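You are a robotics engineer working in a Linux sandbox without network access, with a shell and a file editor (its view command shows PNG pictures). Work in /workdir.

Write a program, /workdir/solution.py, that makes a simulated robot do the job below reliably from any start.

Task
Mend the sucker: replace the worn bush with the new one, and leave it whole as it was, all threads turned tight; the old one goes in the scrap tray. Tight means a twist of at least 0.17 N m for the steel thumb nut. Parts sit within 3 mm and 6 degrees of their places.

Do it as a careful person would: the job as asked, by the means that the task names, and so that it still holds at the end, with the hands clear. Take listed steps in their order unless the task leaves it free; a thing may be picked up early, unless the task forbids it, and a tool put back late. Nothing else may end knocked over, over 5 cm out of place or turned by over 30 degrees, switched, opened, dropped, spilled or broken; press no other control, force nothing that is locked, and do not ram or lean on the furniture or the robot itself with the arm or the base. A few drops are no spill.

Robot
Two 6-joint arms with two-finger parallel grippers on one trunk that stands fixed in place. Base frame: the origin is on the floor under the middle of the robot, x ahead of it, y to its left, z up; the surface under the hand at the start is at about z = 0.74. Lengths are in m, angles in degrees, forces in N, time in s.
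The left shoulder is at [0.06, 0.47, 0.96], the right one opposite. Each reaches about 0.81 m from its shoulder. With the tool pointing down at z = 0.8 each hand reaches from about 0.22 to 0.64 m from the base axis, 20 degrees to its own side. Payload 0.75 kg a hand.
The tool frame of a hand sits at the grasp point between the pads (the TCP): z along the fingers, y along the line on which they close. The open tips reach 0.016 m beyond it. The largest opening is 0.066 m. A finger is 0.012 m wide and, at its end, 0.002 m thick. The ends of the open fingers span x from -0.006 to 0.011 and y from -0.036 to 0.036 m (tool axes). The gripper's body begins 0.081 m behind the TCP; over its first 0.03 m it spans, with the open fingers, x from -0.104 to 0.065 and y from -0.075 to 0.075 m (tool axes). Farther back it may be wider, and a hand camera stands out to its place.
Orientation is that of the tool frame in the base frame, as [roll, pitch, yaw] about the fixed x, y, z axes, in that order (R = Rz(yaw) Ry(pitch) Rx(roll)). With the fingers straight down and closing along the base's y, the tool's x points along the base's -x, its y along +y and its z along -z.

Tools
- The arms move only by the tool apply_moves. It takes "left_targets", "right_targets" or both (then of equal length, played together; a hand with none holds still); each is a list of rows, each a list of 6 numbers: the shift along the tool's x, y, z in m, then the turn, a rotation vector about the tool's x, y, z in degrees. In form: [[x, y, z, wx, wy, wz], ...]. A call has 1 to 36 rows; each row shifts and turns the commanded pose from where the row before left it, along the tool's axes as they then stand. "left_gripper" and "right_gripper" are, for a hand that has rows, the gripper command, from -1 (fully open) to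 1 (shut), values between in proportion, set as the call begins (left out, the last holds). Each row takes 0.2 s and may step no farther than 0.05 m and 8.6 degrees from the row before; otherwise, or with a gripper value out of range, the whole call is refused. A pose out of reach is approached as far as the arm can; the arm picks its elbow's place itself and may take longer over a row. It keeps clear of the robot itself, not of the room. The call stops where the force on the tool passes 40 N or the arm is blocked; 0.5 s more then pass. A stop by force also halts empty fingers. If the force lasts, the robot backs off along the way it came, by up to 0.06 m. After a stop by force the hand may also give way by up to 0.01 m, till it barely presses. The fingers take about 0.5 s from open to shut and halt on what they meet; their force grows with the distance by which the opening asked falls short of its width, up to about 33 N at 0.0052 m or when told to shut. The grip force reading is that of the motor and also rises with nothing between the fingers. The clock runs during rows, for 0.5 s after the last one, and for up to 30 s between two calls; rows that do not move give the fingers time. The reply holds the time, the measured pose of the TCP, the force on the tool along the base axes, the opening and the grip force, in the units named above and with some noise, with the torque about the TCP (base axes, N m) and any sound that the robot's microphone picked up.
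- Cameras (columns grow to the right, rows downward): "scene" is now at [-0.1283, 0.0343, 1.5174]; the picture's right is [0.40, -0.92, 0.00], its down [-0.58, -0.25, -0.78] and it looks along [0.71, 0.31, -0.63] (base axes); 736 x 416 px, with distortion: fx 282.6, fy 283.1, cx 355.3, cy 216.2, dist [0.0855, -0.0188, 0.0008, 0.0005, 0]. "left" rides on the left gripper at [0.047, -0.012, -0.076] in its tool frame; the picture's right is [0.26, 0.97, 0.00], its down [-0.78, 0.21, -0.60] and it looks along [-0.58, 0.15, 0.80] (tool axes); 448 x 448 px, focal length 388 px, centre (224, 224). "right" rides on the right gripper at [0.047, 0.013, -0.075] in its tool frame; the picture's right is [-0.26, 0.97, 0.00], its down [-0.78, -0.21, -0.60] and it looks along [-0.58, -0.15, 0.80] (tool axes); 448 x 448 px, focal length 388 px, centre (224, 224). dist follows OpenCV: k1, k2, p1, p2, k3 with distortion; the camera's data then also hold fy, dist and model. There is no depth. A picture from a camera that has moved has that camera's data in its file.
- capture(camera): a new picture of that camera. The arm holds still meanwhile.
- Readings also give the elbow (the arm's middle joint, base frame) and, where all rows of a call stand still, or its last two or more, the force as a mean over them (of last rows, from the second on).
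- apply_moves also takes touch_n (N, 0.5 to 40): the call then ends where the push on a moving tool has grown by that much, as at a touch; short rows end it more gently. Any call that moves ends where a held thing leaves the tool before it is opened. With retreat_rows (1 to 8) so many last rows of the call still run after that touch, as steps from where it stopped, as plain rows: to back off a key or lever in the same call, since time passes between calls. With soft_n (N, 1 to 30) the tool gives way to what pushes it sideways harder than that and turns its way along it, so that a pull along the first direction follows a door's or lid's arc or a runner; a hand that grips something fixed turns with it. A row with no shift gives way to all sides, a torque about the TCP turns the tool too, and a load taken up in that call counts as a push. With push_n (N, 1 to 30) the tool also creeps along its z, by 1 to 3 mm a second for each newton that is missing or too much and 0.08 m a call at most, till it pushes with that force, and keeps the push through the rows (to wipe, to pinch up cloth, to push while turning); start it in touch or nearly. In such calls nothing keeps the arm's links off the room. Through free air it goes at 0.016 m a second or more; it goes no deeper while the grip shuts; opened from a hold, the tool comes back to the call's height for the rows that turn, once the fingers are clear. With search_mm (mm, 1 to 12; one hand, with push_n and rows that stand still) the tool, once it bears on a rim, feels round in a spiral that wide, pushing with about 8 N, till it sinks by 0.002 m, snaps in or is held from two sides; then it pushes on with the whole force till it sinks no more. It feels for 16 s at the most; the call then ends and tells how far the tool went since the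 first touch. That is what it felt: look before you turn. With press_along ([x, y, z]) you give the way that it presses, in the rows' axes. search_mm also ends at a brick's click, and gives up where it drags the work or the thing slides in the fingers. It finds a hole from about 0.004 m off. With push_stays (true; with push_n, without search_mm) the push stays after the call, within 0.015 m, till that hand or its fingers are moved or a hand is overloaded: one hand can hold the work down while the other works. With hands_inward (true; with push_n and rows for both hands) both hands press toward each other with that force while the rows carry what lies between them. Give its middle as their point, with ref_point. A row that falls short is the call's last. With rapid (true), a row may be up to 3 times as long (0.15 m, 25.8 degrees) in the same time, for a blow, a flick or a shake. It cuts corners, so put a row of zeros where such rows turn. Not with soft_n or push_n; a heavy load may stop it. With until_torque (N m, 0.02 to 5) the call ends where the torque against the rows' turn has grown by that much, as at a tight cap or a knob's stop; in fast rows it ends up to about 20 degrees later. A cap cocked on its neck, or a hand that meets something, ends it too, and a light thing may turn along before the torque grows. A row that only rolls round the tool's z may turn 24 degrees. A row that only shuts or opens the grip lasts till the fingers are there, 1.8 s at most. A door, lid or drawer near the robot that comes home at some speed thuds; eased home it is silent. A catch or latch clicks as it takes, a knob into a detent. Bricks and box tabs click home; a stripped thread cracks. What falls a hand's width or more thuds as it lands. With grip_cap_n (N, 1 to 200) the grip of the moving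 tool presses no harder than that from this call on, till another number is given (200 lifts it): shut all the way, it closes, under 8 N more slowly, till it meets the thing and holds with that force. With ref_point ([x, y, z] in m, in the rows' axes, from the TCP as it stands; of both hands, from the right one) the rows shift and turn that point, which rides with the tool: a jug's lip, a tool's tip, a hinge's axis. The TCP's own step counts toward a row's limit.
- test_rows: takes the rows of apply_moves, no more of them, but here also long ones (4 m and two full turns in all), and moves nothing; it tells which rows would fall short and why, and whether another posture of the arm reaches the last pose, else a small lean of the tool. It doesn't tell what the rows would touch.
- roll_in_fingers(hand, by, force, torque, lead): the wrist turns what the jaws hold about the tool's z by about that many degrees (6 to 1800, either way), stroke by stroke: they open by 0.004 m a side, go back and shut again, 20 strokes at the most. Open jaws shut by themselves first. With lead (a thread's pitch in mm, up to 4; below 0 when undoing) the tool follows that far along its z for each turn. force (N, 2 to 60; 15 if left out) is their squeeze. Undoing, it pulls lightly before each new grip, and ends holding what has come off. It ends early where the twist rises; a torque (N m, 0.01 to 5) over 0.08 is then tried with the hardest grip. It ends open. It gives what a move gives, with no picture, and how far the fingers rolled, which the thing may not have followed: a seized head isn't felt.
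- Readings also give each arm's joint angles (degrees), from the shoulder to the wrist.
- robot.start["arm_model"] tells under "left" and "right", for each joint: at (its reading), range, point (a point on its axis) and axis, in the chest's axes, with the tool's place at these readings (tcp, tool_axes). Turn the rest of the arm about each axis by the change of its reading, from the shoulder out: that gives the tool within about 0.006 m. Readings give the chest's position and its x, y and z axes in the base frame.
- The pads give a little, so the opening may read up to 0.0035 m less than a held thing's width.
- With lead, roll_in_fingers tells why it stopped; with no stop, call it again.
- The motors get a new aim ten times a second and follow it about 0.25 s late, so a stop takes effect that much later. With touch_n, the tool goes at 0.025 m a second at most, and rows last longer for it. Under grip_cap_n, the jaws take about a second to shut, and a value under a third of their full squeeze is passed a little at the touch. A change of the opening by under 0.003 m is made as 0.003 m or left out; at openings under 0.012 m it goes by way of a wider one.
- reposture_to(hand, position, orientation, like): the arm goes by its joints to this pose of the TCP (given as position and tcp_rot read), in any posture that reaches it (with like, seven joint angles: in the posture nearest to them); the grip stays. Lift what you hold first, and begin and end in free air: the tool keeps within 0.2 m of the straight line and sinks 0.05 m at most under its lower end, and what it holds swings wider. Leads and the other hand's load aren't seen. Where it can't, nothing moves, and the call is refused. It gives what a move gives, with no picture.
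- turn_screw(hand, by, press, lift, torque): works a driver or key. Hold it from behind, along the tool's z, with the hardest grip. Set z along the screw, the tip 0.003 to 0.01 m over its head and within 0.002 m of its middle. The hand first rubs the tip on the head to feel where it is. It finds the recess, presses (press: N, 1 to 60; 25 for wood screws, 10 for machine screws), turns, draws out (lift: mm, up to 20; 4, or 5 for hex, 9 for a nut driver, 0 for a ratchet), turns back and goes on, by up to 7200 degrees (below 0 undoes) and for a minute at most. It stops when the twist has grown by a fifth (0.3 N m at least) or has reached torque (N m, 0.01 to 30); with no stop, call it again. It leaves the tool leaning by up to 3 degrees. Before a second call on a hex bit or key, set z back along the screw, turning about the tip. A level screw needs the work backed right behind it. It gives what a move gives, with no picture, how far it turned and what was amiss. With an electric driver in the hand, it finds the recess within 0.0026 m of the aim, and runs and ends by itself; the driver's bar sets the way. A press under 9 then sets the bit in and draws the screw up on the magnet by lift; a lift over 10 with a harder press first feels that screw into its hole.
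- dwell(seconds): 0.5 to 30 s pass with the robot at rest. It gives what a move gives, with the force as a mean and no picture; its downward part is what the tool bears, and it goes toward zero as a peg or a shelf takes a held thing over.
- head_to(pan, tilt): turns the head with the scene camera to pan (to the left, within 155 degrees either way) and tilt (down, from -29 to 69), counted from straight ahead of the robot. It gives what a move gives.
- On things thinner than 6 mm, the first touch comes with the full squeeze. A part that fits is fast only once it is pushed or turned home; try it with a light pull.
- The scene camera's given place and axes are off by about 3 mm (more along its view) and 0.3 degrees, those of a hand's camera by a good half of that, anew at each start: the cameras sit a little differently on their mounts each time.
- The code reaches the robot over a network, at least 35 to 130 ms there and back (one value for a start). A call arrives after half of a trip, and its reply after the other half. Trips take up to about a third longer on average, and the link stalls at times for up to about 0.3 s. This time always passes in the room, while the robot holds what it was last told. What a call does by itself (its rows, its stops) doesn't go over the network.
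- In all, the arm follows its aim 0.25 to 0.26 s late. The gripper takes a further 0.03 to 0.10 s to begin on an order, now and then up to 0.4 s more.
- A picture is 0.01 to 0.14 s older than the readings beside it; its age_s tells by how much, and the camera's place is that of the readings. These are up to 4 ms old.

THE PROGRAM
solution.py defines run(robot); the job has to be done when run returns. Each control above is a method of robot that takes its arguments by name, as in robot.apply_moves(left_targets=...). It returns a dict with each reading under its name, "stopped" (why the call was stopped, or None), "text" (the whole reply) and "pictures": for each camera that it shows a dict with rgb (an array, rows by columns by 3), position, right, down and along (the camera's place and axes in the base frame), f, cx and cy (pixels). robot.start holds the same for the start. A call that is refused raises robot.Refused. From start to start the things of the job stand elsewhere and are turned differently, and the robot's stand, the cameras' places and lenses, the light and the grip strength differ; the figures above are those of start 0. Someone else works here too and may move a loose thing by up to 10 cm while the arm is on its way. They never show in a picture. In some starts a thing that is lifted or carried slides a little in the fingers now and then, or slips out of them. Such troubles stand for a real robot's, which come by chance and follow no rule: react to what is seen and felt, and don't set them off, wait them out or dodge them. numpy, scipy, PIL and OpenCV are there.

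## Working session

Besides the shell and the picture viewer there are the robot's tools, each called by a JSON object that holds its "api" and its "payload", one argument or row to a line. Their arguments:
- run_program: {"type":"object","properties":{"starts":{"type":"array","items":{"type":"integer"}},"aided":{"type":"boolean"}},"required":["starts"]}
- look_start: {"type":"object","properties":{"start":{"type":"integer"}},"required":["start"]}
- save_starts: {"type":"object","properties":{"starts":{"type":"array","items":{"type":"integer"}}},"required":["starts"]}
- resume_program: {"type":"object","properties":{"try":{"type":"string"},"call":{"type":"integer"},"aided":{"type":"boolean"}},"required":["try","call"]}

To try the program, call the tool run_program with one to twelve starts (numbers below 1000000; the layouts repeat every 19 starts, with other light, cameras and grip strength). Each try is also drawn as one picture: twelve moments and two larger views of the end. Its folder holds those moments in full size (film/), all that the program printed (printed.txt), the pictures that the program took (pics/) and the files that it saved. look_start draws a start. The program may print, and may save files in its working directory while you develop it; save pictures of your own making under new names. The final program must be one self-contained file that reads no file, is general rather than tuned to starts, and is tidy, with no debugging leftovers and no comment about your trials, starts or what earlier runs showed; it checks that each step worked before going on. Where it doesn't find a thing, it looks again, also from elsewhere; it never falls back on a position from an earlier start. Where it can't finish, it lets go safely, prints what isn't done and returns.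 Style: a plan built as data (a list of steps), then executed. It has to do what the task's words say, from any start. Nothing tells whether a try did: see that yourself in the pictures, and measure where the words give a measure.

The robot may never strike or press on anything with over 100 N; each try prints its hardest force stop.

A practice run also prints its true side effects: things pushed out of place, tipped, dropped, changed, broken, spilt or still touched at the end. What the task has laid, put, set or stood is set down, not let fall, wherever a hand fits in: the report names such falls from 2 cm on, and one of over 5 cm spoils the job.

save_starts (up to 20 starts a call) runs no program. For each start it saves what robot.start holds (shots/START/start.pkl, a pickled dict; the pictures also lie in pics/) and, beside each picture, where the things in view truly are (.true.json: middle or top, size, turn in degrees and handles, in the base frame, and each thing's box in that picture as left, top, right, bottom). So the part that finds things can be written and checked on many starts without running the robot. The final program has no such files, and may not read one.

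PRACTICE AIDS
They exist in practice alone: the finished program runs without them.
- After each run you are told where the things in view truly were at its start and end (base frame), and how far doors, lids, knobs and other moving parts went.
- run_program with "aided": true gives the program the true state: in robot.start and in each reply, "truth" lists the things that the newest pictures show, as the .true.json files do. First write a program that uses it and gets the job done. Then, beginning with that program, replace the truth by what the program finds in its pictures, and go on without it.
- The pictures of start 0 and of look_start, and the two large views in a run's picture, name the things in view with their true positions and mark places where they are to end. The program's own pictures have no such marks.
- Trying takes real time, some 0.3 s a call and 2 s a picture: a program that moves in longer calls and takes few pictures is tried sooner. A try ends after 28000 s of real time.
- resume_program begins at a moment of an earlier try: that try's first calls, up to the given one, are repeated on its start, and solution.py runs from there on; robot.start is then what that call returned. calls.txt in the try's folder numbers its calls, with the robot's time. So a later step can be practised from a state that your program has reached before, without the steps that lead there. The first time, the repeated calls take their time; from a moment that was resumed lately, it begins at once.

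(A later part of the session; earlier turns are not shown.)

```bash
cd /workdir; cat src/p5_hands.py; cat src/p7_run.py
```

```text
# ---------------------------------------------------------------- handling the parts

NUT_OPENING, LIGHT_GRIP = 33.0, 21.2
HARDEST, TIGHT, TIGHT_ENOUGH, LOOSE = 0.32, 0.25, 0.2, 0.11
LEAN_BACK, LEAN_AHEAD = -35, 40
HOVER = 18.0


def leans_from(least):
    return np.arange(least, LEAN_AHEAD, 3)


class Hands(Bench):
    """Taking, carrying, fitting and turning parts."""

    def tool_for(self, place, heading, hold=None):
        """The tool's pose with the held part level at a place."""
        return yawed(heading, place[:3, 3]) @ inv(self.hold if hold is None else hold)

    def clearance(self, part, tools):
        """How near the open hand comes to anything but a part, in each of the poses."""
        points, pads = hand_points(part.opening, self.arm.mount[:3, 3]), apply(tools[0], PADS[None])
        near = [thing for thing in self.obstacles(part) if 0 < distance_to(pads, [thing])[0] < 150]
        return distance_to(np.vstack([apply(tool, points) for tool in tools]), near).reshape(len(tools), -1).min(1)

    def stance(self, part, place, leans=leans_from(0), at_seat=False):
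        return self.best_stance(part, place, leans, at_seat)[1:]

    def best_stance(self, part, place, leans, at_seat, blocked=()):
        """The cost, heading and lean of the best way to have a part at a place; earlier leans are preferred.

        A well bent arm is the steadier, so the hand leans out to spare the arm some of its reach.
        Headings at which the hand has been blocked are shunned. A fallen part is laid down
        askew to the arm, where the wrist can lean both ways to turn it up.
        """
        arm = self.arm
        radial = bearing_of(place[:3, 3], arm.chain.shoulder)
        easiest, headings = radial, radial + np.arange(-150, 151, 7.5)
        if not part.round and not (self.held and not at_seat):
            headings = radial + wrap(yaw_of(place) + np.array([0] if part.tilt else [0, 180]) - radial)
        elif at_seat and part.swing < 90:
            middle = self.middle_heading(place)
            headings = middle + np.arange(-part.swing, part.swing + 1, 5)
            easiest = middle if part.form is NUT else radial
        rise, ease = (max(0, part.pin + 10 - part.seat[2, 3]), 35) if at_seat else (15, 20)
        sample = self.tool_for(place, radial, part.hold(0))
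        error = arm.reading_for(sample) @ inv(sample)
        options = []
        for lean in leans:
            tools = [self.tool_for(place, heading, part.hold(lean)) for heading in headings]
            clears = np.full(len(tools), np.inf) if at_seat else self.clearance(part, tools)
            for heading, tool, clear in zip(headings, tools, clears):
                spare = min(arm.chain.spare(error @ shift(z=up) @ tool) for up in (0, rise))
                cost = abs(lean - leans[0]) + 0.05 * abs(heading - easiest)
                cost += 0.2 * max(0, abs(heading - radial) - 90) + 10 * max(0, abs(heading - radial) - 150)
                cost += 4 * max(0, 12 - clear) + 6 * max(0, 4 - clear)
                cost += 0.6 * max(0, ease - spare) + 3 * max(0, 12 - spare)
                cost += 5 * max(0, 15 - arm.chain.wrist_bend(error @ tool))
                cost += 0.3 * max(0, 55 - abs(heading - radial)) * bool(self.held and part.tilt)
                cost += 25 * sum(abs(heading - other) < 6 for other in blocked)
                options.append((cost + 1.2 * max(0, lean - 12) * (at_seat and part.form is NUT), heading, lean))
        return min(options)

    def middle_heading(self, place):
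        """The way along the sucker's x axis that is nearer to the arm's own bearing."""
        radial = bearing_of(place[:3, 3], self.arm.chain.shoulder)
        return radial + wrap(yaw_of(self.sucker) - radial, 180)

    def way_to_take(self, part, least_lean, blocked):
        """The stance for taking a part: a fallen one so that it can be turned up, a crowded one as there is room."""
        leans = np.arange(LEAN_BACK, LEAN_AHEAD + 1, 5)[::np.sign(part.tilt)] if part.tilt else leans_from(least_lean)
        ways = (0, 1, -1) if part.form is PLATE else (0, 1) if part.form is BUSH or part.tilt % 180 else (0,)
        options = []
        for crowded in (0,) if part.mounted else ways:
            part.lay(part.tilt, crowded)
            shunned = [heading for way, heading in blocked if way == crowded]
            cost, heading, lean = self.best_stance(part, part.place, leans_from(0) if crowded else leans,
                                                   part.mounted, shunned)
            options.append((cost + (35 if part.tilt else 15) * abs(crowded), crowded, heading, lean))
        _, crowded, heading, lean = min(options)
        part.lay(part.tilt, crowded)
        return heading, lean

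    def reach_for(self, part, least_lean=0):
        """Put the open fingers round a part."""
        arm, blocked = self.arm, []
        for _ in range(8):
            heading, lean = self.way_to_take(part, least_lean, blocked)
            hold, planned, way = part.hold(lean), part.place, (part.tilt, part.crowded)
            above = max(30, part.height - part.grip[2] + 18, part.pin - part.seat[2, 3] if part.mounted else 0)
            back = apply(yawed(heading), np.array([0 if part.mounted else -0.7 * max(0, lean - 15), 0, above]))
            arm.travel(shift(*back) @ self.grasp(part, heading, hold), opening=part.opening)
            view = self.sight()
            if not (self.scan(part, view, 35) if part.doubtful else self.locate(part, view)):
                self.search(part, *[] if part.mounted else [view])
                continue
            step = gap(part.place, planned)
            if (part.tilt, part.crowded) != way or np.hypot(*step[:2]) > 12 or part.tilt % 180 and abs(step[5]) > 0.5:
                continue
            part.doubtful = False
            miss = arm.miss(shift(z=7) @ self.grasp(part, heading, hold), PADS)
            aside = shift(*miss[:2], -4) @ arm.command
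            arm.send(arm.straight(arm.command, aside, 15) + arm.straight(aside, shift(*miss) @ arm.command, 8))
            if self.locate(part, self.sight()):
                tool = self.grasp(part, heading, hold)
                if arm.creep(tool, force=3, near=1) < 2.5:
                    arm.settle(tool)
                    self.hold, self.heading, self.lean = hold, heading, lean
                    return
                blocked.append((part.crowded, heading))
                arm.relax()
        raise Trouble(f"the fingers could not be put round the {part.name}")

    def grasp(self, part, heading, hold):
        """The tool's pose for taking a part where it is now."""
        if not part.round:
            heading += wrap(yaw_of(part.place) - heading, 180)
        return self.tool_for(shift(*apply(part.place, UP * part.grip[2]) - UP * part.grip[2]), heading, hold)

    def shut_on(self, part):
        """Take hold of a part."""
        arm = self.arm
        arm.grip(0)
        if not part.waist - 4.5 < arm.width < part.width + (4 if part.crowded else 1.5):
            arm.grip(part.opening)
            part.doubtful = not part.mounted
            raise Trouble(f"the fingers missed the {part.name}")
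        arm.relax()
        self.hold = shift(*(inv(arm.tool) @ part.place)[:3, 3] * [1, 0, 1]) @ pose(self.hold[:3, :3])
        self.held, arm.holding, part.firm = part, True, False

    def release(self):
        """Count the held part as standing by itself from now on."""
        self.arm.relax()
        self.held.place, self.held, self.arm.holding = self.arm.tool @ self.hold, None, False

    def let_go(self, above=30):
        """Open the fingers and draw them up."""
        opening = self.held.opening
        self.release()
        self.arm.grip(opening)
        self.arm.move_by(z=above, stride=8)

    def pick_up(self, part, least_lean=0):
        """Take a part off its pin or off the bench."""
        arm = self.arm
        self.reach_for(part, least_lean)
        self.shut_on(part)
        if part.mounted:
            if not self.draw_off(part):
                raise Trouble(f"the {part.name} does not come off")
        elif arm.creep(shift(z=20) @ arm.tool, force=8, stride=8, near=6) > 10:
            self.let_go()
            part.lost = part.doubtful = True
            raise Trouble(f"the {part.name} does not lift")
        else:
            self.sight()

    def draw_off(self, part, pulls=5):
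        """Lift the held part off its pin; if it does not come, leave it as it was."""
        arm, start, foot = self.arm, self.arm.tool, part.place[2, 3]
        top = TABLE + STUD_TOP
        if part.form is not NUT:
            top = max(TABLE + PISTON_TOP + 9, apply(self.piston.place, UP * self.piston.height)[2])
        for _ in range(pulls):
            end = shift(z=top + 4 - (start @ self.hold)[2, 3]) @ start
            if arm.creep(end, force=part.force, stride=4, wiggle=part.wiggle, near=2) < 4:
                self.sight()
                if part.place[2, 3] > top - 1.5:
                    part.mounted = False
                    return True
        arm.creep(shift(z=foot - (start @ self.hold)[2, 3]) @ start, force=1, near=1.5)
        return False

    def fetch(self, part, least_lean, most_lean=LEAN_AHEAD):
        """Have a part upright in the fingers, with their lean within bounds."""
        for _ in range(8):
            if self.held is not part:
                self.pick_up(part, least_lean)
            else:
                self.sight()
            if not part.tilt and not part.crowded and least_lean - 5 < self.lean <= most_lean:
                return
            self.park()
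        raise Trouble(f"the {part.name} cannot be taken the right way")

    def free_spot(self, part, near, arms):
        """The bare place nearest to a point where the arms can easily set down or take a part."""
        cells, room = Scene.GRID[::3, ::3].reshape(-1, 2), self.room[::3, ::3].ravel()
        points = np.c_[cells, np.full(len(cells), TABLE)]
        clear = np.minimum(room, distance_to(points, self.obstacles(part)))
        cost = np.linalg.norm(cells - near[:2], axis=1) + 20 * np.maximum(0, part.radius + 42 - clear)
        cost += 20 * np.maximum(0, 125 - np.linalg.norm(cells - self.sucker[:2, 3], axis=1))
        for arm in arms:
            cost += 5 * np.maximum(0, np.abs(np.linalg.norm(cells - arm.chain.shoulder[:2], axis=1) - 440) - 120)
        return shift(*points[cost.argmin()])

    def set_down(self, place, play=4, ground=plain):
        """Stand the held part at a place, by feel."""
        arm, part = self.arm, self.held
        heading, _ = self.stance(part, place, [self.lean])
        arm.travel(shift(z=6 + play) @ self.tool_for(place, heading))
        view = self.sight()
        if view.lacks(apply(inv(view.camera) @ place, circle(0, 0, part.radius + 8)[:, :3]), ground, self.solids(view)):
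            raise Trouble(f"the place for the {part.name} is not as it was")
        depth = part.place[2, 3] - place[2, 3] + play
        if arm.creep(shift(z=-depth) @ arm.tool, self.hold[:3, 3], force=3, stride=4) > 2 * play + 4:
            if not self.see_held(self.sight()):
                self.let_go()
                part.lost = True
            raise Trouble(f"something is in the way of the {part.name}")
        self.let_go()
        part.place = shift(z=place[2, 3] - part.place[2, 3]) @ upright(part.place)

    def turn_over(self, part):
        """Take the fallen part in the fingers as turned toward upright, by as much as the hand can lean."""
        turn = np.clip(part.tilt, LEAN_BACK - self.lean, LEAN_AHEAD - self.lean)
        if abs(turn) > 50 and not part.crowded:
            lying = self.hold @ part.rest
            part.lay(part.tilt - turn)
            self.hold, self.lean = lying @ inv(part.rest), self.lean + turn

    def park(self):
        """Put the held part on the bench, between the sucker and the robot."""
        part, fallen = self.held, bool(self.held.tilt)
        self.turn_over(part)
        toward = yawed(bearing_of(self.arm.chain.shoulder, self.sucker[:3, 3]), self.sucker[:3, 3])
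        self.set_down(self.free_spot(part, apply(toward, np.array([215 if fallen else 125, 0, 0])), [self.arm]))
        part.lay(min(part.tilts, key=lambda tilt: abs(tilt - part.tilt)))
        view = self.sight()
        if not (self.scan(part, view, 35) if fallen else self.locate(part, view)):
            self.search(part, view)

    def pin_of(self, part, view):
        """The top of the pin that a part goes over, as a place."""
        if part.pin == PISTON_TOP:
            self.locate(self.piston, view)
            return self.piston.place @ shift(z=self.piston.height)
        return self.seat_of(part, part.pin - part.seat[2, 3])

    def depth_of(self, part, pin):
        """How far a part is down its pin at least."""
        return min(pin[2, 3], TABLE + part.pin + 1) - part.place[2, 3]

    def thread_on(self, part, depth):
        """Bring the held part down over its pin; where it bears on the pin's top, feel for the hole."""
        arm = self.arm
        for k in range(5):
            pin = self.pin_of(part, self.sight())
            if part.place[2, 3] > pin[2, 3] + 7:
                arm.creep(self.tool_for(shift(z=4) @ pin, self.heading), self.hold[:3, 3], force=2, near=1.5)
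                pin = self.pin_of(part, self.sight())
            if self.depth_of(part, pin) < -1:
                arm.settle(self.tool_for(pin, self.heading), self.hold[:3, 3], level=1.2)
            down = shift(*pin[:2, 3], part.place[2, 3] + self.depth_of(part, pin) - depth - 2)
            arm.creep(self.tool_for(down, self.heading), self.hold[:3, 3], force=1.5, stride=2)
            pin = self.pin_of(part, self.sight())
            if k and self.depth_of(part, pin) < depth - 2 and np.hypot(*gap(part.place, pin)[:2]) < 4.5:
                arm.press(6, search_mm=5)
                pin = self.pin_of(part, self.sight())
            if self.depth_of(part, pin) > depth - 2 and np.hypot(*gap(part.place, pin)[:2]) < 6:
                part.mounted = part.form is not NUT or self.takes_thread(part)
                if part.mounted:
                    return
            arm.relax()
            arm.move_by(z=25 + pin[2, 3] - part.place[2, 3], stride=6)
            self.sight()
            if self.lean < self.stance(part, self.seat_of(part), at_seat=True)[1] - 6:
                break
            arm.travel(self.tool_for(shift(*pin[:2, 3], TABLE + part.pin + HOVER), self.heading))
        raise Trouble(f"the {part.name} does not go onto its pin")

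    def takes_thread(self, nut):
        """Give the held nut a first turn, and try with a light pull whether it is fast."""
        self.arm.roll(self.sweep(nut))
        self.arm.creep(shift(z=7) @ self.arm.tool, force=2.5, stride=2.5, near=1.5)
        self.sight()
        return self.rise_of(nut) < THREAD_LENGTH + 4

    def push_home(self, part):
        """Work the held part down its pin into its seat."""
        arm = self.arm
        for k in range(9):
            aside = yawed(137 * k) @ shift(0.7 * np.sqrt(k))
            seat = shift(*aside[:3, 3]) @ self.seat_of(part, -2)
            force, before = part.force * min(1, (k + 1) / 4), arm.tool[2, 3]
            arm.creep(self.tool_for(seat, self.heading), self.hold[:3, 3], force=force, wiggle=part.wiggle)
            self.sight()
            stuck = k > 2 and arm.tool[2, 3] > before - 1
            if self.rise_of(part) < (5 if stuck else 1.2):
                return
            arm.relax()
        raise Trouble(f"the {part.name} does not go home")

    def press_on(self, part, force):
        """Press on the middle of a part on its pin with the shut fingertips."""
        arm = self.arm
        heading, lean = self.stance(part, part.place, at_seat=True)
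        hold = inv(pose(leaning(lean), UP * part.form.mouth - leaning(lean) @ TIPS))
        arm.travel(shift(z=30) @ self.tool_for(part.place, heading, hold), opening=part.opening)
        if not self.locate(part, self.sight()):
            part.lost = True
            raise Trouble(f"the {part.name} is not on its pin")
        tool = self.tool_for(shift(*apply(part.place, UP * part.form.mouth) - UP * part.form.mouth), heading, hold)
        arm.grip(0)
        arm.creep(shift(z=9) @ tool, TIPS, force=2, near=2)
        arm.settle(tool, TIPS, level=1.2)
        arm.creep(shift(z=-3) @ tool, TIPS, force=4)
        arm.press(force, 15)
        arm.move_by(z=35, stride=8)
        arm.grip(part.opening)

    def carry_to_pin(self, part):
        """Fetch a part and hold it over its pin."""
        seat = self.seat_of(part)
        lean = self.stance(part.standing(), seat, at_seat=True)[1]
        self.fetch(part, lean, lean + 10)
        self.heading = self.stance(part, seat, [self.lean], at_seat=True)[0]
        top = STUD_TOP if part.form is NUT else PISTON_TOP + self.rise_of(self.piston)
        self.arm.travel(self.tool_for(self.seat_of(part, top + HOVER - part.seat[2, 3]), self.heading))

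    def sweep(self, nut):
        """How far the hand may roll either way at a nut without meeting the piston."""
        return min(45, 65 - abs(self.heading - self.middle_heading(nut.place)))

    def steady(self, nut, roll):
        """Have the open hand round a nut, rolled by so much and without strain."""
        arm = self.arm
        tool = self.tool_for(self.seat_of(nut, self.rise_of(nut)), self.heading, nut.hold(self.lean)) @ yawed(roll)
        arm.roll_to(tool, NUT_OPENING)
        for _ in range(3):
            miss = arm.miss(tool, PADS)
            level = -3 < miss[2] < 2 + min(2.5, self.rise_of(nut))
            if level and np.hypot(*miss[:2]) < 3:
                return
            if not level:
                arm.creep(tool, force=2, stride=2, near=2)
            arm.settle(tool, tries=4)
            arm.relax()

    def stroke(self, nut, start, end, opening):
        """Turn a nut by one roll of the wrist."""
        self.steady(nut, start)
        rise = self.rise_of(nut) - THREAD_PITCH * (end - start) / 360
        self.arm.roll(end - start, wait=2, opening=opening)
        if self.arm.width < nut.width - 4.5 or np.hypot(*(apply(self.arm.tool, PADS) - nut.place[:3, 3])[:2]) > 9:
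            raise Trouble(f"the fingers have come off the {nut.name}")
        nut.place = self.seat_of(nut, np.clip(rise, 0, THREAD_LENGTH))

    def strokes_for(self, nut, length):
        return int(np.ceil(max(0, length) / THREAD_PITCH * 180 / self.sweep(nut)))

    def wrench(self, nut, way):
        """Turn a nut on (1) or off (-1) in small steps with the hardest grip; gives the highest twist that it took.

        A leaning hand strains against the stud more with each step, and that share is not counted.
        """
        arm = self.arm
        self.steady(nut, -25 * way)
        arm.roll(8 * way)
        free, highest = arm.twisting(), 0.0
        arm.grip(0)
        for k in range(9):
            arm.roll(3.5 * way)
            twist = way * (arm.twisting() - free)
            highest = max(highest, twist - 0.018 * k)
            if twist >= HARDEST:
                break
        arm.grip(NUT_OPENING)
        return highest

    def ease(self, nut):
        """Turn a stuck nut off with the fingertips pressing the plate down."""
        arm = self.arm
        self.steady(nut, 20)
        arm.creep(shift(z=-10) @ arm.tool, force=8)
        arm.grip(0)
        arm.send([arm.command @ yawed(-3 * k) for k in range(1, 11)])
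        arm.relax()
        arm.grip(NUT_OPENING)

    def reach_nut(self, nut):
        """Put the open fingers round a nut on its stud."""
        known = self.rise_of(nut)
        self.reach_for(nut)
        if not nut.mounted:
            raise Trouble(f"the {nut.name} is not on its stud")
        nut.place = self.seat_of(nut, np.clip(known if nut.firm else self.rise_of(nut), 0, THREAD_LENGTH))

    def run_down(self, nut, strokes):
        """Turn a nut on by so many strokes with a light grip, and then on till it is tight."""
        sweep, twists = self.sweep(nut), []
        for _ in range(8):
            for _ in range(strokes):
                self.stroke(nut, -sweep, sweep, LIGHT_GRIP)
            twists.append(self.wrench(nut, 1))
            if twists[-1] >= TIGHT or sum(twist >= TIGHT_ENOUGH for twist in twists) >= 2:
                self.arm.move_by(z=30, stride=8)
                return self.check_seat(nut)
            strokes = 3 * (twists[-1] < LOOSE)
        raise Trouble(f"the {nut.name} does not get tight")

    def seated(self, part, view):
        return self.locate(part, view) and self.rise_of(part) < (2 if part.form in (BUSH, PLATE) else 3)

    def check_seat(self, part):
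        """Look whether a part is home, from where the hand is or else from the front."""
        if not (self.seated(part, self.sight()) or self.seated(part, self.look_at(part.place[:3, 3], 150))):
            raise Trouble(f"the {part.name} is not in its seat")
        part.place, part.firm = self.seat_of(part), part.form in (BUSH, PLATE, NUT)


def title(step, *arguments):
    return " ".join([step.__name__.replace("_", " "), *arguments])


def attempt(job, step, *arguments):
    """Do one step of the plan, recovering and trying again after a trouble."""
    for number in range(TRIES):
        try:
            if number:
                job.recover()
            step(job, *arguments)
            return True
        except (Trouble, job.robot.Refused, ValueError, cv2.error) as trouble:
            print(f"{title(step, *arguments)}: {trouble}")
    return False


def run(robot):
    job = Job(robot)
    for number, entry in enumerate(PLAN):
        if not attempt(job, *entry):
            job.give_up()
            print("Not done:", ", ".join(title(*entry) for entry in PLAN[number:]))
            return
    print("The sucker is mended, and the worn bush is in the scrap tray.")
```

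```bash
cd /workdir; cat src/p1b_parts.py; cat src/dev.py; cat build.sh; ls runs | tail -30; cat runs/062_start231/printed.txt
```

```text
# ---------------------------------------------------------------- the sucker and its parts
# The sucker's frame: on the bench under the piston, x along the cover plate, the label facing -y.
# A part's frame: at the middle of its foot.

STUD_X, STUD_TOP, PISTON_TOP, THREAD_LENGTH, THREAD_PITCH = 45.0, 78.6, 109.0, 6.0, 1.0
BODY = [Block(59.8, 24, 16.7, 50, [(0, 12.5)]), Block(64.2, 27.2, 0, 16.7), Block(86.5, 11.5, 0, 6.2),
        loop([(-35, -24.1, 23), (35, -24.1, 23), (35, -24.1, 43), (-35, -24.1, 43)])]
BODY += [Round([(6.9, 50), (6.9, 60.4), (2.8, 60.5), (2.8, STUD_TOP - 0.9), (1.9, STUD_TOP)], x=x)
         for x in (-STUD_X, STUD_X)]
PISTON = Round([(6, 14), (6, 68.6), (5, 69.6), (4, 69.7), (4, 92), (3, 93)])
CUP = Round([(9.3, 0), (9.3, 10), (16, 15), (16, 16.6)], 4.0, mouth=12.2)
RING = Round([(9.05, 0), (9.05, 13.2)], 4.3)
NUT = Round([(9.7, 0), (11.8, 1), (11.8, 12.1)], 3.1)
PLATE = Block(58, 19, 0, 7.6, [(0, 10.5), (-STUD_X, 3.5), (STUD_X, 3.5)])
BUSH = Round([(12, 0), (12, 12), (17, 12.1), (17, 22.1), (9.9, 22.2), (9.9, 30)], 6.5)

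# The tilts of its axis at which a shape can lie on the bench.
TILTS = {CUP: (66, -66, -180), RING: (-90,), NUT: (90, -90, -180), BUSH: (67, -67, 90, -90, 132, -132, -180)}

# What the hand has to keep clear of: (x, y, half length, half width, rounding, top).
BODY_BULK = [(0, 0, 64, 27, 0, 17), (0, 0, 87, 12, 0, 11), (0, 0, 60, 24, 0, 50), (0, 0, 2, 36, 4, 42)]
BODY_BULK += [(x, 0, 0, 0, radius, top) for x in (-STUD_X, STUD_X) for radius, top in ((7, 61), (3, 79))]
BULKS = {PISTON: [(0, 0, 0, 0, 6, 70), (0, 0, 0, 0, 4, 93)], PLATE: [(0, 0, 58, 19, 0, 8)]}
TRAY_BULK = [(0, 0, 0, 0, 75, 26)]
DECOY_BULK = [(0, 0, 0, 0, 10, 90)]
TRAY_FLOOR = TABLE + 4

# The fingers open so much wider than a part. A crowded bush is taken by its neck, a crowded plate near an end.
GAPE, NECK_LEVEL, NECK_OPENING, PLATE_END = 15.0, 27.0, 31.0, 42.0
SQUASHED_CUP = 12.0


class Part:
    """A part and how it is handled.

    level is the height at which the pads take it, seat its place on the sucker and pin the height
    of what it slides over there. swing is how far the hand may be turned from the sucker's x axis.
    A firm part is known to sit still on the sucker, and serves as a landmark. A lost one has been
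    dropped, and of a doubtful one it has yet to be seen from near by which way up it is.
    """

    def __init__(self, name, form, colour, width, level, seat, pin, swing, force, wiggle):
        self.name, self.form, self.colour, self.width, self.level = name, form, colour, width, level
        self.seat, self.pin, self.swing, self.force, self.wiggle = seat, pin, swing, force, wiggle
        self.tilts = (0, *TILTS.get(form, ()))
        self.place, self.last_known, self.decoys = None, None, []
        self.mounted = self.firm = self.lost = self.doubtful = False
        self.lay(0)

    def lay(self, tilt, crowded=0):
        """Take the part as lying with its axis tilted so far toward +x; its frame stays level.

        A crowded part is gripped in any way that will get it out; the sign tells the plate's end.
        """
        form = self.form
        outline = np.vstack(form.edges(np.array([50.0, 0, 1000])))[:, :3]
        self.tilt, self.rest, self.crowded = tilt, np.eye(4), crowded
        self.grip, self.opening, self.waist = UP * self.level, self.width + GAPE, self.width
        if tilt:
            turn = pose(expm([0, np.radians(tilt), 0])) @ shift(z=-self.level)
            self.rest = shift(z=-apply(turn, outline)[:, 2].min()) @ turn
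            self.grip = UP * max(8, self.level if tilt == -180 else apply(self.rest, self.grip)[2])
        elif crowded and form is BUSH:
            self.grip, self.opening = UP * NECK_LEVEL, NECK_OPENING
        if form is PLATE:
            self.grip[0] = PLATE_END * crowded
        elif form is CUP:
            self.waist = SQUASHED_CUP
        elif crowded:
            self.waist = min(2 * form.r.min(), form.z[-1])
        outline = apply(self.rest, outline)
        self.shapes = [Laid(form, self.rest)]
        self.round = form is not PLATE and (tilt % 180 == 0 or bool(crowded))
        self.height, self.radius = outline[:, 2].max(), np.hypot(*outline[:, :2].T).max()
        self.middle = UP * self.height / 2
        self.bulk = BULKS.get(form, [(0, 0, 0, 0, self.radius, self.height)])

    def standing(self):
        """A copy of the part as it is when upright."""
        other = copy.copy(self)
        other.lay(0)
        return other

    def hold(self, lean):
        """The part's pose in the tool frame when it is taken with the fingers leaning so."""
        rot = leaning(lean)
        return inv(pose(rot, self.grip - rot @ PADS))

    def face(self):
        """Points just under the part's upper side."""
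        form = self.form
        if form is PLATE:
            return np.array([(x, y, self.height) for x in range(-50, 51, 10) for y in (-14, 14)], float)
        rings = [circle(0, z, (np.interp(z, form.z, form.r) + form.bore) / 2)[:, :3]
                 for z in np.linspace(form.z[0] + 2, form.z[-1] - 2, 3)]
        points = apply(self.rest, np.vstack(rings))
        return points[points[:, 2] >= np.percentile(points[:, 2], 75)]


def make_parts():
    parts = [Part("piston", PISTON, plain, 8, 88, shift(z=16), 50, 90, 12, 8),
             Part("cup", CUP, red, 32, 12, shift(z=99), PISTON_TOP, 90, 32, 0),
             Part("ring", RING, plain, 18, 8, shift(z=85.6), PISTON_TOP, 90, 10, 8),
             Part("first nut", NUT, plain, 23.6, 7.5, shift(-STUD_X, 0, 68.1), STUD_TOP, 35, 2.5, 0),
             Part("second nut", NUT, plain, 23.6, 7.5, shift(STUD_X, 0, 68.1), STUD_TOP, 35, 2.5, 0),
             Part("plate", PLATE, blue, 38, 5.5, shift(z=60.5), STUD_TOP, 0, 12, 1.5),
             Part("worn bush", BUSH, brown, 34, 19.5, shift(z=38), PISTON_TOP, 50, 30, 8),
             Part("new bush", BUSH, brass, 34, 19.5, shift(z=38), PISTON_TOP, 50, 26, 8)]
    return {part.name: part for part in parts}


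def hand_points(opening, camera):
    """Points on the fingers and on the underside of the gripper and its camera, in the tool frame."""
    corners = [finger_corners(opening, side, -48.0) for side in (-1, 1)]
    ends = np.vstack([np.stack([c[:4], c[4:]], 1) for c in corners])
    ends = np.vstack([ends, (ends[[0, 1, 4, 5]] + ends[[2, 3, 6, 7]]) / 2])
    limit = np.array([25, opening / 2 + 22, 50])
    points = [np.clip(np.linspace(tip, root, 15), -limit, limit) for tip, root in ends]
    for x, y, half_x, half_y, z in ((0, 0, 18, 75, -72), (*1.08 * camera[:2], 12, 12, -72), (-61, 0, 42, 21, -90)):
        points.append([(x + dx, y + dy, z)
                       for dx in range(-half_x, half_x + 1, 6) for dy in range(-half_y, half_y + 1, 6)])
    return np.vstack(points)


def distance_to(points, obstacles):
    """How far each point is outside the nearest of the obstacles, given as (bulk, place)."""
    out = np.full(len(points), np.inf)
    for bulk, place in obstacles:
        local = apply(inv(place), points)
        for x, y, half_x, half_y, rounding, top in bulk:
            beyond = np.abs(local[:, :2] - [x, y]) - [half_x, half_y]
            aside = np.hypot(*np.maximum(beyond, 0).T) + np.minimum(beyond.max(1), 0) - rounding
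            beyond = np.c_[aside, local[:, 2] - top]
            out = np.minimum(out, np.hypot(*np.maximum(beyond, 0).T) + np.minimum(beyond.max(1), 0))
    return out

import pickle as _pickle, time as _time, copy as _copy, glob as _glob, traceback as _tb
np.set_printoptions(suppress=True, linewidth=200, precision=2)
DEV = dict(n=0, truth=None, log=[], fits=[], pics=[], marks={}, base=None, depth=0, job=None)
_trace = open('trace.txt', 'w')
def say(*a):
    print(f'{DEV["n"]:4d} ' + '  ' * DEV['depth'] + ' '.join(str(x) for x in a), file=_trace, flush=True)
def _r(x, k=1): return np.round(x, k)
def _rel(frame, point=np.zeros(3)):
    J = DEV['job']
    return apply(inv(J.sucker) @ frame, point) if J is not None and J.sucker is not None else apply(frame, point)
def _tilt(frame): return np.degrees(np.arccos(np.clip(frame[2, 2], -1, 1)))
def _true(name):
    J = DEV['job']; out = []
    for t in DEV['truth'] or []:
        if 'centre' in t and name.split()[-1] in t['name'] and ('bush' not in name or name == t['name']):
            out.append((t['centre'], t))
    return out
def _truth_text(part):
    J = DEV['job']; c = _true(part.name)
    if not c or part.place is None: return ''
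    t = min(c, key=lambda p: np.linalg.norm(1000 * np.array(p[0]) - part.place[:3, 3]))[1]
    S = DEV.get('true_sucker', J.sucker)
    return f"| true {_r(apply(inv(S), 1000 * np.array(t['centre']))[:2], 0)} foot {round(t['foot_top_z'][0] * 1000 - 740)} tilt {t['tilt']}" + (f" yaw {t['yaw']:.0f}" if 'nut' in part.name else '')
class _Robot:
    def __init__(s, r, start): s._r = r; s.start = start; s.Refused = r.Refused
    def __getattr__(s, name):
        f = getattr(s._r, name)
        def call(**kw):
            DEV['n'] += 1
            r = f(**kw)
            if r.get('truth') and r.get('pictures'): DEV['truth'] = r['truth']
            if r.get('heard') or 'push_n' in kw: say('!', name, 'HEARD', r.get('heard'), r.get('stopped'), r.get('the left tool went since the first touch'), r.get('left_mean force'), 'clock', r['clock'])
            DEV['log'].append((DEV['n'], name, kw, {k: v for k, v in r.items() if k != 'pictures'}))
            for cam, p in r.get('pictures', {}).items():
                DEV['pics'].append((DEV['n'], cam, {**p, 'rgb': cv2.imencode('.png', p['rgb'])[1]}))
            return r
        return call
_send = Arm.send
def _logged_send(a, commands, opening=None, **o):
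    try: return _send(a, commands, opening, **o)
    finally:
        J = DEV['job']; r = a.reply; s = a.side
        t = a.tool; pt = J.hold[:3, 3] if J.held and J.arm is a else PADS
        say(f". {'foot' if pt is not PADS else 'pads'} {_r(_rel(t, pt))} hd {wrap(yaw_of(t) + 180):.0f} lag {_r(np.degrees(a.angles - a.aims() - a.sag))} eff {a.effort():.1f} w {a.width:.1f} g {r[s + '_grip_force']:.0f} F {_r(r[s + '_ft_force'], 0)} Tz {r[s + '_torque'][2]} tw {a.twisting():.2f}",
            '!' + r['stopped'][:70] if r['stopped'] else '', '!HEARD ' + str(r['heard']) if r.get('heard') else '', '!REACH' if 'out of reach' in r['text'] else '')
def _dropping_send(a, commands, opening=None, **o):
    J = DEV['job']
    if globals().get('DROP') and a.holding and len(commands) > 8 and not J.held.mounted:
        rng = DEV.setdefault('rng', np.random.default_rng(int(1e4 * a.read[0, 3]) + globals().get('SEED', 0)))
        done = DEV.setdefault('dropped', [])
        if rng.random() < DROP and (J.held.name, len(DEV['marks'])) not in done:
            done.append((J.held.name, len(DEV['marks']))); k = rng.integers(1, len(commands) - 1)
            _logged_send(a, commands[:k], opening, **o); a.holding = False
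            say('!! DROP', J.held.name); _logged_send(a, commands[k:k + 1], J.held.opening)
            raise Slip('drop')
    return _logged_send(a, commands, opening, **o)
Arm.send = _dropping_send
_fit = View.fit
def _name(s):
    if isinstance(s[0], Laid): return (_name0(s[0].shape), s[0].frame)
    return _name0(s)
def _name0(s):
    for k, v in globals().items():
        if v is s: return k
    return '?'
def _packed(v):
    if not hasattr(v, 'packed'): v.packed = np.packbits(v.hidden)
    return v.packed
def _logged_fit(self, group, prior, spread, about, others=(), reach=0, swing=False):
    found = _fit(self, group, prior, spread, about, others, reach, swing)
    DEV['fits'].append(dict(n=DEV['pics'][-1][0] if DEV['pics'] else 0, group=[(_name(s), p) for s, p in group], others=[(_name(s), p) for s, p in others],
        prior=prior, spread=spread, about=about, reach=reach, swing=swing, frame=found.frame, score=found.score, count=found.count, hidden=_packed(self), camera=self.camera))
    return found
View.fit = _logged_fit
def _short(v):
    if isinstance(v, Part): return v.name
    if isinstance(v, np.ndarray) and v.shape == (4, 4): return f'@{_r(_rel(v))}'
    if isinstance(v, (float, np.floating)): return f'{v:.2f}'
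    if isinstance(v, tuple): return '(' + ','.join(_short(x) for x in v) + ')'
    if isinstance(v, (View, range, Scene)): return ''
    if isinstance(v, Arm): return v.side
    if isinstance(v, list): return '[..]'
    return str(v)
def _wrap(cls, name, before=True, after=None):
    f = getattr(cls, name)
    def g(s, *a, **k):
        if before: say(f'> {name}', *[_short(x) for x in a], *[f'{x}={_short(y)}' for x, y in k.items()])
        DEV['depth'] += before; n0 = len(DEV['fits']); t0 = s.arm.tool if isinstance(s, Bench) else None
        h0 = s.hold if isinstance(s, Bench) else None
        try: r = f(s, *a, **k)
        except Trouble as e:
            DEV['depth'] -= before; say(f'< {name} RAISED {type(e).__name__} {e}'); raise
        DEV['depth'] -= before
        if after: say(f'< {name}', after(s, a, r, DEV['fits'][n0:], t0, h0))
        return r
    setattr(cls, name, g)
def _best(fits):
    f = max(fits, key=lambda f: f['score'] * np.sqrt(f['count'])); return f"{f['score']:.2f}/{f['count']}"
def _sight(s, a, r, fits, t0, h0):
    g = gap(s.arm.tool, t0)
    return f"{_best(fits[:1])} {'' if r.anchored else 'LOOSE'} corr {_r(g[:3])} {_r(np.degrees(g[3:]))}"
def _held(s, a, r, fits, t0, h0):
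    p = s.held; d = inv(h0) @ s.hold; c = UP * p.grip
    return f"{p.name} {_best(fits)} {'MISSED' if h0 is s.hold else ''} moved {_r(apply(d, c) - c)} {_r(np.degrees(logm(d[:3, :3])))} foot {_r(_rel(p.place))} tilt {_tilt(p.place):.1f} {_truth_text(p)}"
def _located(s, a, r, fits, t0, h0):
    p = a[0]
    return f"{p.name} {r} {'REST %d' % p.tilt if p.tilt else ''} {_best(fits) if fits else ''} " + (f"foot {_r(_rel(p.place))} mid {_r(_rel(p.place, p.middle)[:2])} tilt {_tilt(p.place):.1f} {_truth_text(p)}" if p.place is not None else '')
_ret = lambda s, a, r, *_: _short(r)
_wrap(Bench, 'sight', False, _sight); _wrap(Bench, 'see_held', False, _held); _wrap(Bench, 'locate', False, _located); _wrap(Bench, 'scan', False, _located)
for _n in ('creep', 'press'): _wrap(Arm, _n, True, _ret)
_wrap(Arm, 'settle')
_wrap(Arm, 'find_mount', False, lambda s, a, r, fits, *_: f'{r} {_best(fits)}')
for _n in ('stance', 'free_spot'): _wrap(Hands, _n, False, _ret)
for _n in ('wrench', 'takes_thread'): _wrap(Hands, _n, True, _ret)
_wrap(Hands, 'stroke', False, lambda s, a, r, *_: f'{a[1]:.0f} {a[2]:.0f} rise {s.rise_of(a[0]):.1f}')
for _c, _skip in ((Bench, ('search', 'calibrate', 'look_at')), (Job, ('recover', 'retrieve', 'give_up', 'change_hands', 'stand_up')), (Hands, ('reach_for', 'let_go', 'draw_off', 'set_down', 'thread_on', 'push_home', 'carry_to_pin', 'press_on', 'park'))):
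    for _n in _skip:
        if hasattr(_c, _n): _wrap(_c, _n)
def _plain(v):
    if isinstance(v, Part): return ('#part', v.name)
    if isinstance(v, Arm): return ('#arm', v.side)
    return _copy.deepcopy(v)
def mark(job, name):
    DEV['marks'][name] = dict(n=DEV['n'], truth=DEV['truth'], true_sucker=DEV.get('true_sucker'),
        job={k: _plain(v) for k, v in vars(job).items() if k not in ('robot', 'arms', 'parts')},
        arms={s: {k: _plain(v) for k, v in vars(a).items() if k not in ('robot', 'chain')} for s, a in job.arms.items()},
        parts={n: {k: _plain(v) for k, v in vars(p).items() if k in ('place', 'mounted', 'firm', 'lost', 'doubtful', 'tilt', 'last_known')} for n, p in job.parts.items()})
    say(f'== {name} @call {DEV["n"]} clock {job.arm.reply["clock"]}')
def restore(job):
    m = DEV['base']
    def live(v):
        if isinstance(v, tuple) and len(v) == 2 and isinstance(v[0], str):
            if v[0] == '#part': return job.parts[v[1]]
            if v[0] == '#arm': return job.arms[v[1]]
        return v
    for k, v in m['job'].items(): setattr(job, k, live(v))
    for s, d in m['arms'].items():
        for k, v in d.items(): setattr(job.arms[s], k, live(v))
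        job.arms[s].holding = bool(job.arms[s].holding)
    for n, d in m['parts'].items():
        for k, v in d.items(): setattr(job.parts[n], k, live(v))
        job.parts[n].lay(job.parts[n].tilt)
    DEV['truth'] = m['truth']
    if 'fitter' not in m['job']: job.fitter = job.arms['left']
    for a in job.arms.values(): a.relax(); DEV['n'] -= 0
    if m['true_sucker'] is not None: DEV['true_sucker'] = m['true_sucker']
_init = Job.__init__
def _job_init(job, robot):
    _init(job, robot); DEV['job'] = job
    if DEV['base']: restore(job)
    else:
        for t in robot.start.get('truth') or []:
            if t['name'] == 'blue cover plate' and 'centre' in t: DEV['true_sucker'] = yawed(t['yaw'], [1000 * t['centre'][0], 1000 * t['centre'][1], TABLE])
Job.__init__ = _job_init
def _marked(k, f):
    def g(job, *a):
        if k not in DEV['marks']:
            mark(job, k)
        say('#####', f.__name__, *a); DEV['depth'] = 0
        try: return f(job, *a)
        except Trouble as e:
            say('STEP RAISED', e); print(f'[{DEV["n"]}]', end=' '); raise
    g.__name__ = f.__name__; g.__doc__ = f.__doc__
    return g
_run = run
def run(robot):
    t = _time.time()
    start = robot.start
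    PLAN[:] = [(_marked(k, step[0]), *step[1:]) for k, step in enumerate(PLAN)][:globals().get('UPTO', 99)]
    if 'arm_model' not in start or start.get('clock', 0) > 0.5:
        old = _pickle.load(open(f'/workdir/runs/{RESUME[0]}/log.pkl', 'rb'))
        start = old['start']; DEV['base'] = old['marks'][RESUME[1]]; DEV['n'] = DEV['base']['n']
        PLAN[:] = PLAN[RESUME[2] if len(RESUME) > 2 else RESUME[1]:]
    try:
        _run(_Robot(robot, start))
        mark(DEV['job'], 'end')
    except Exception:
        say(_tb.format_exc()); print(_tb.format_exc()[-350:])
    finally:
        print('\ncalls', DEV['n'], 'pictures', len(DEV['pics']), 'real', round(_time.time() - t), 'clock', DEV['job'].arm.reply['clock'])
        DEV['start'] = start; DEV['job'] = None
        pics, fits = DEV.pop('pics'), DEV.pop('fits')
        _pickle.dump(DEV, open('log.pkl', 'wb'))
        for k in range(0, len(pics), 60): _pickle.dump(pics[k:k + 60], open(f'pics{k:03d}.pkl', 'wb'))
        _pickle.dump(fits, open('fits.pkl', 'wb'))
#!/bin/bash
# usage: build.sh            final program
#        build.sh 'PY'       practice build with extra settings
cd /workdir
python3 - <<'X'
names='p1_shapes p1b_parts p2_vision p2b_scene p3_arm p4_eyes p5_hands p6_job p7_run'.split()
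open('solution.py','w').write('\n\n\n'.join(open(f'src/{n}.py').read().strip('\n') for n in names)+'\n')
X
if [ $# -gt 0 ]; then echo "$1" >> solution.py; cat src/dev.py >> solution.py; fi
python3 -c "import solution" && rm -rf trace.txt __pycache__
056_start210
057_start202
058_start202
059_start202
060_start211
060_start212
060_start213
060_start214
060_start215
060_start216
060_start217
060_start218
060_start219
060_start220
060_start221
060_start222
061_start12
061_start9
062_start223
062_start224
062_start225
062_start226
062_start227
062_start228
062_start229
062_start230
062_start231
062_start232
062_start233
062_start234
unscrew second nut: the part has left the fingers
take off plate: the part has left the fingers
scrap worn bush: the fingers could not be put round the worn bush
scrap worn bush: the fingers could not be put round the worn bush
scrap worn bush: the fingers could not be put round the worn bush
scrap worn bush: the fingers could not be put round the worn bush
scrap worn bush: the fingers could not be put round the worn bush
Not done: scrap worn bush, press piston, put on new bush, put on plate, screw on second nut, screw on first nut, tighten second nut, tighten first nut, put on ring, snap on cup, stand clear
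```

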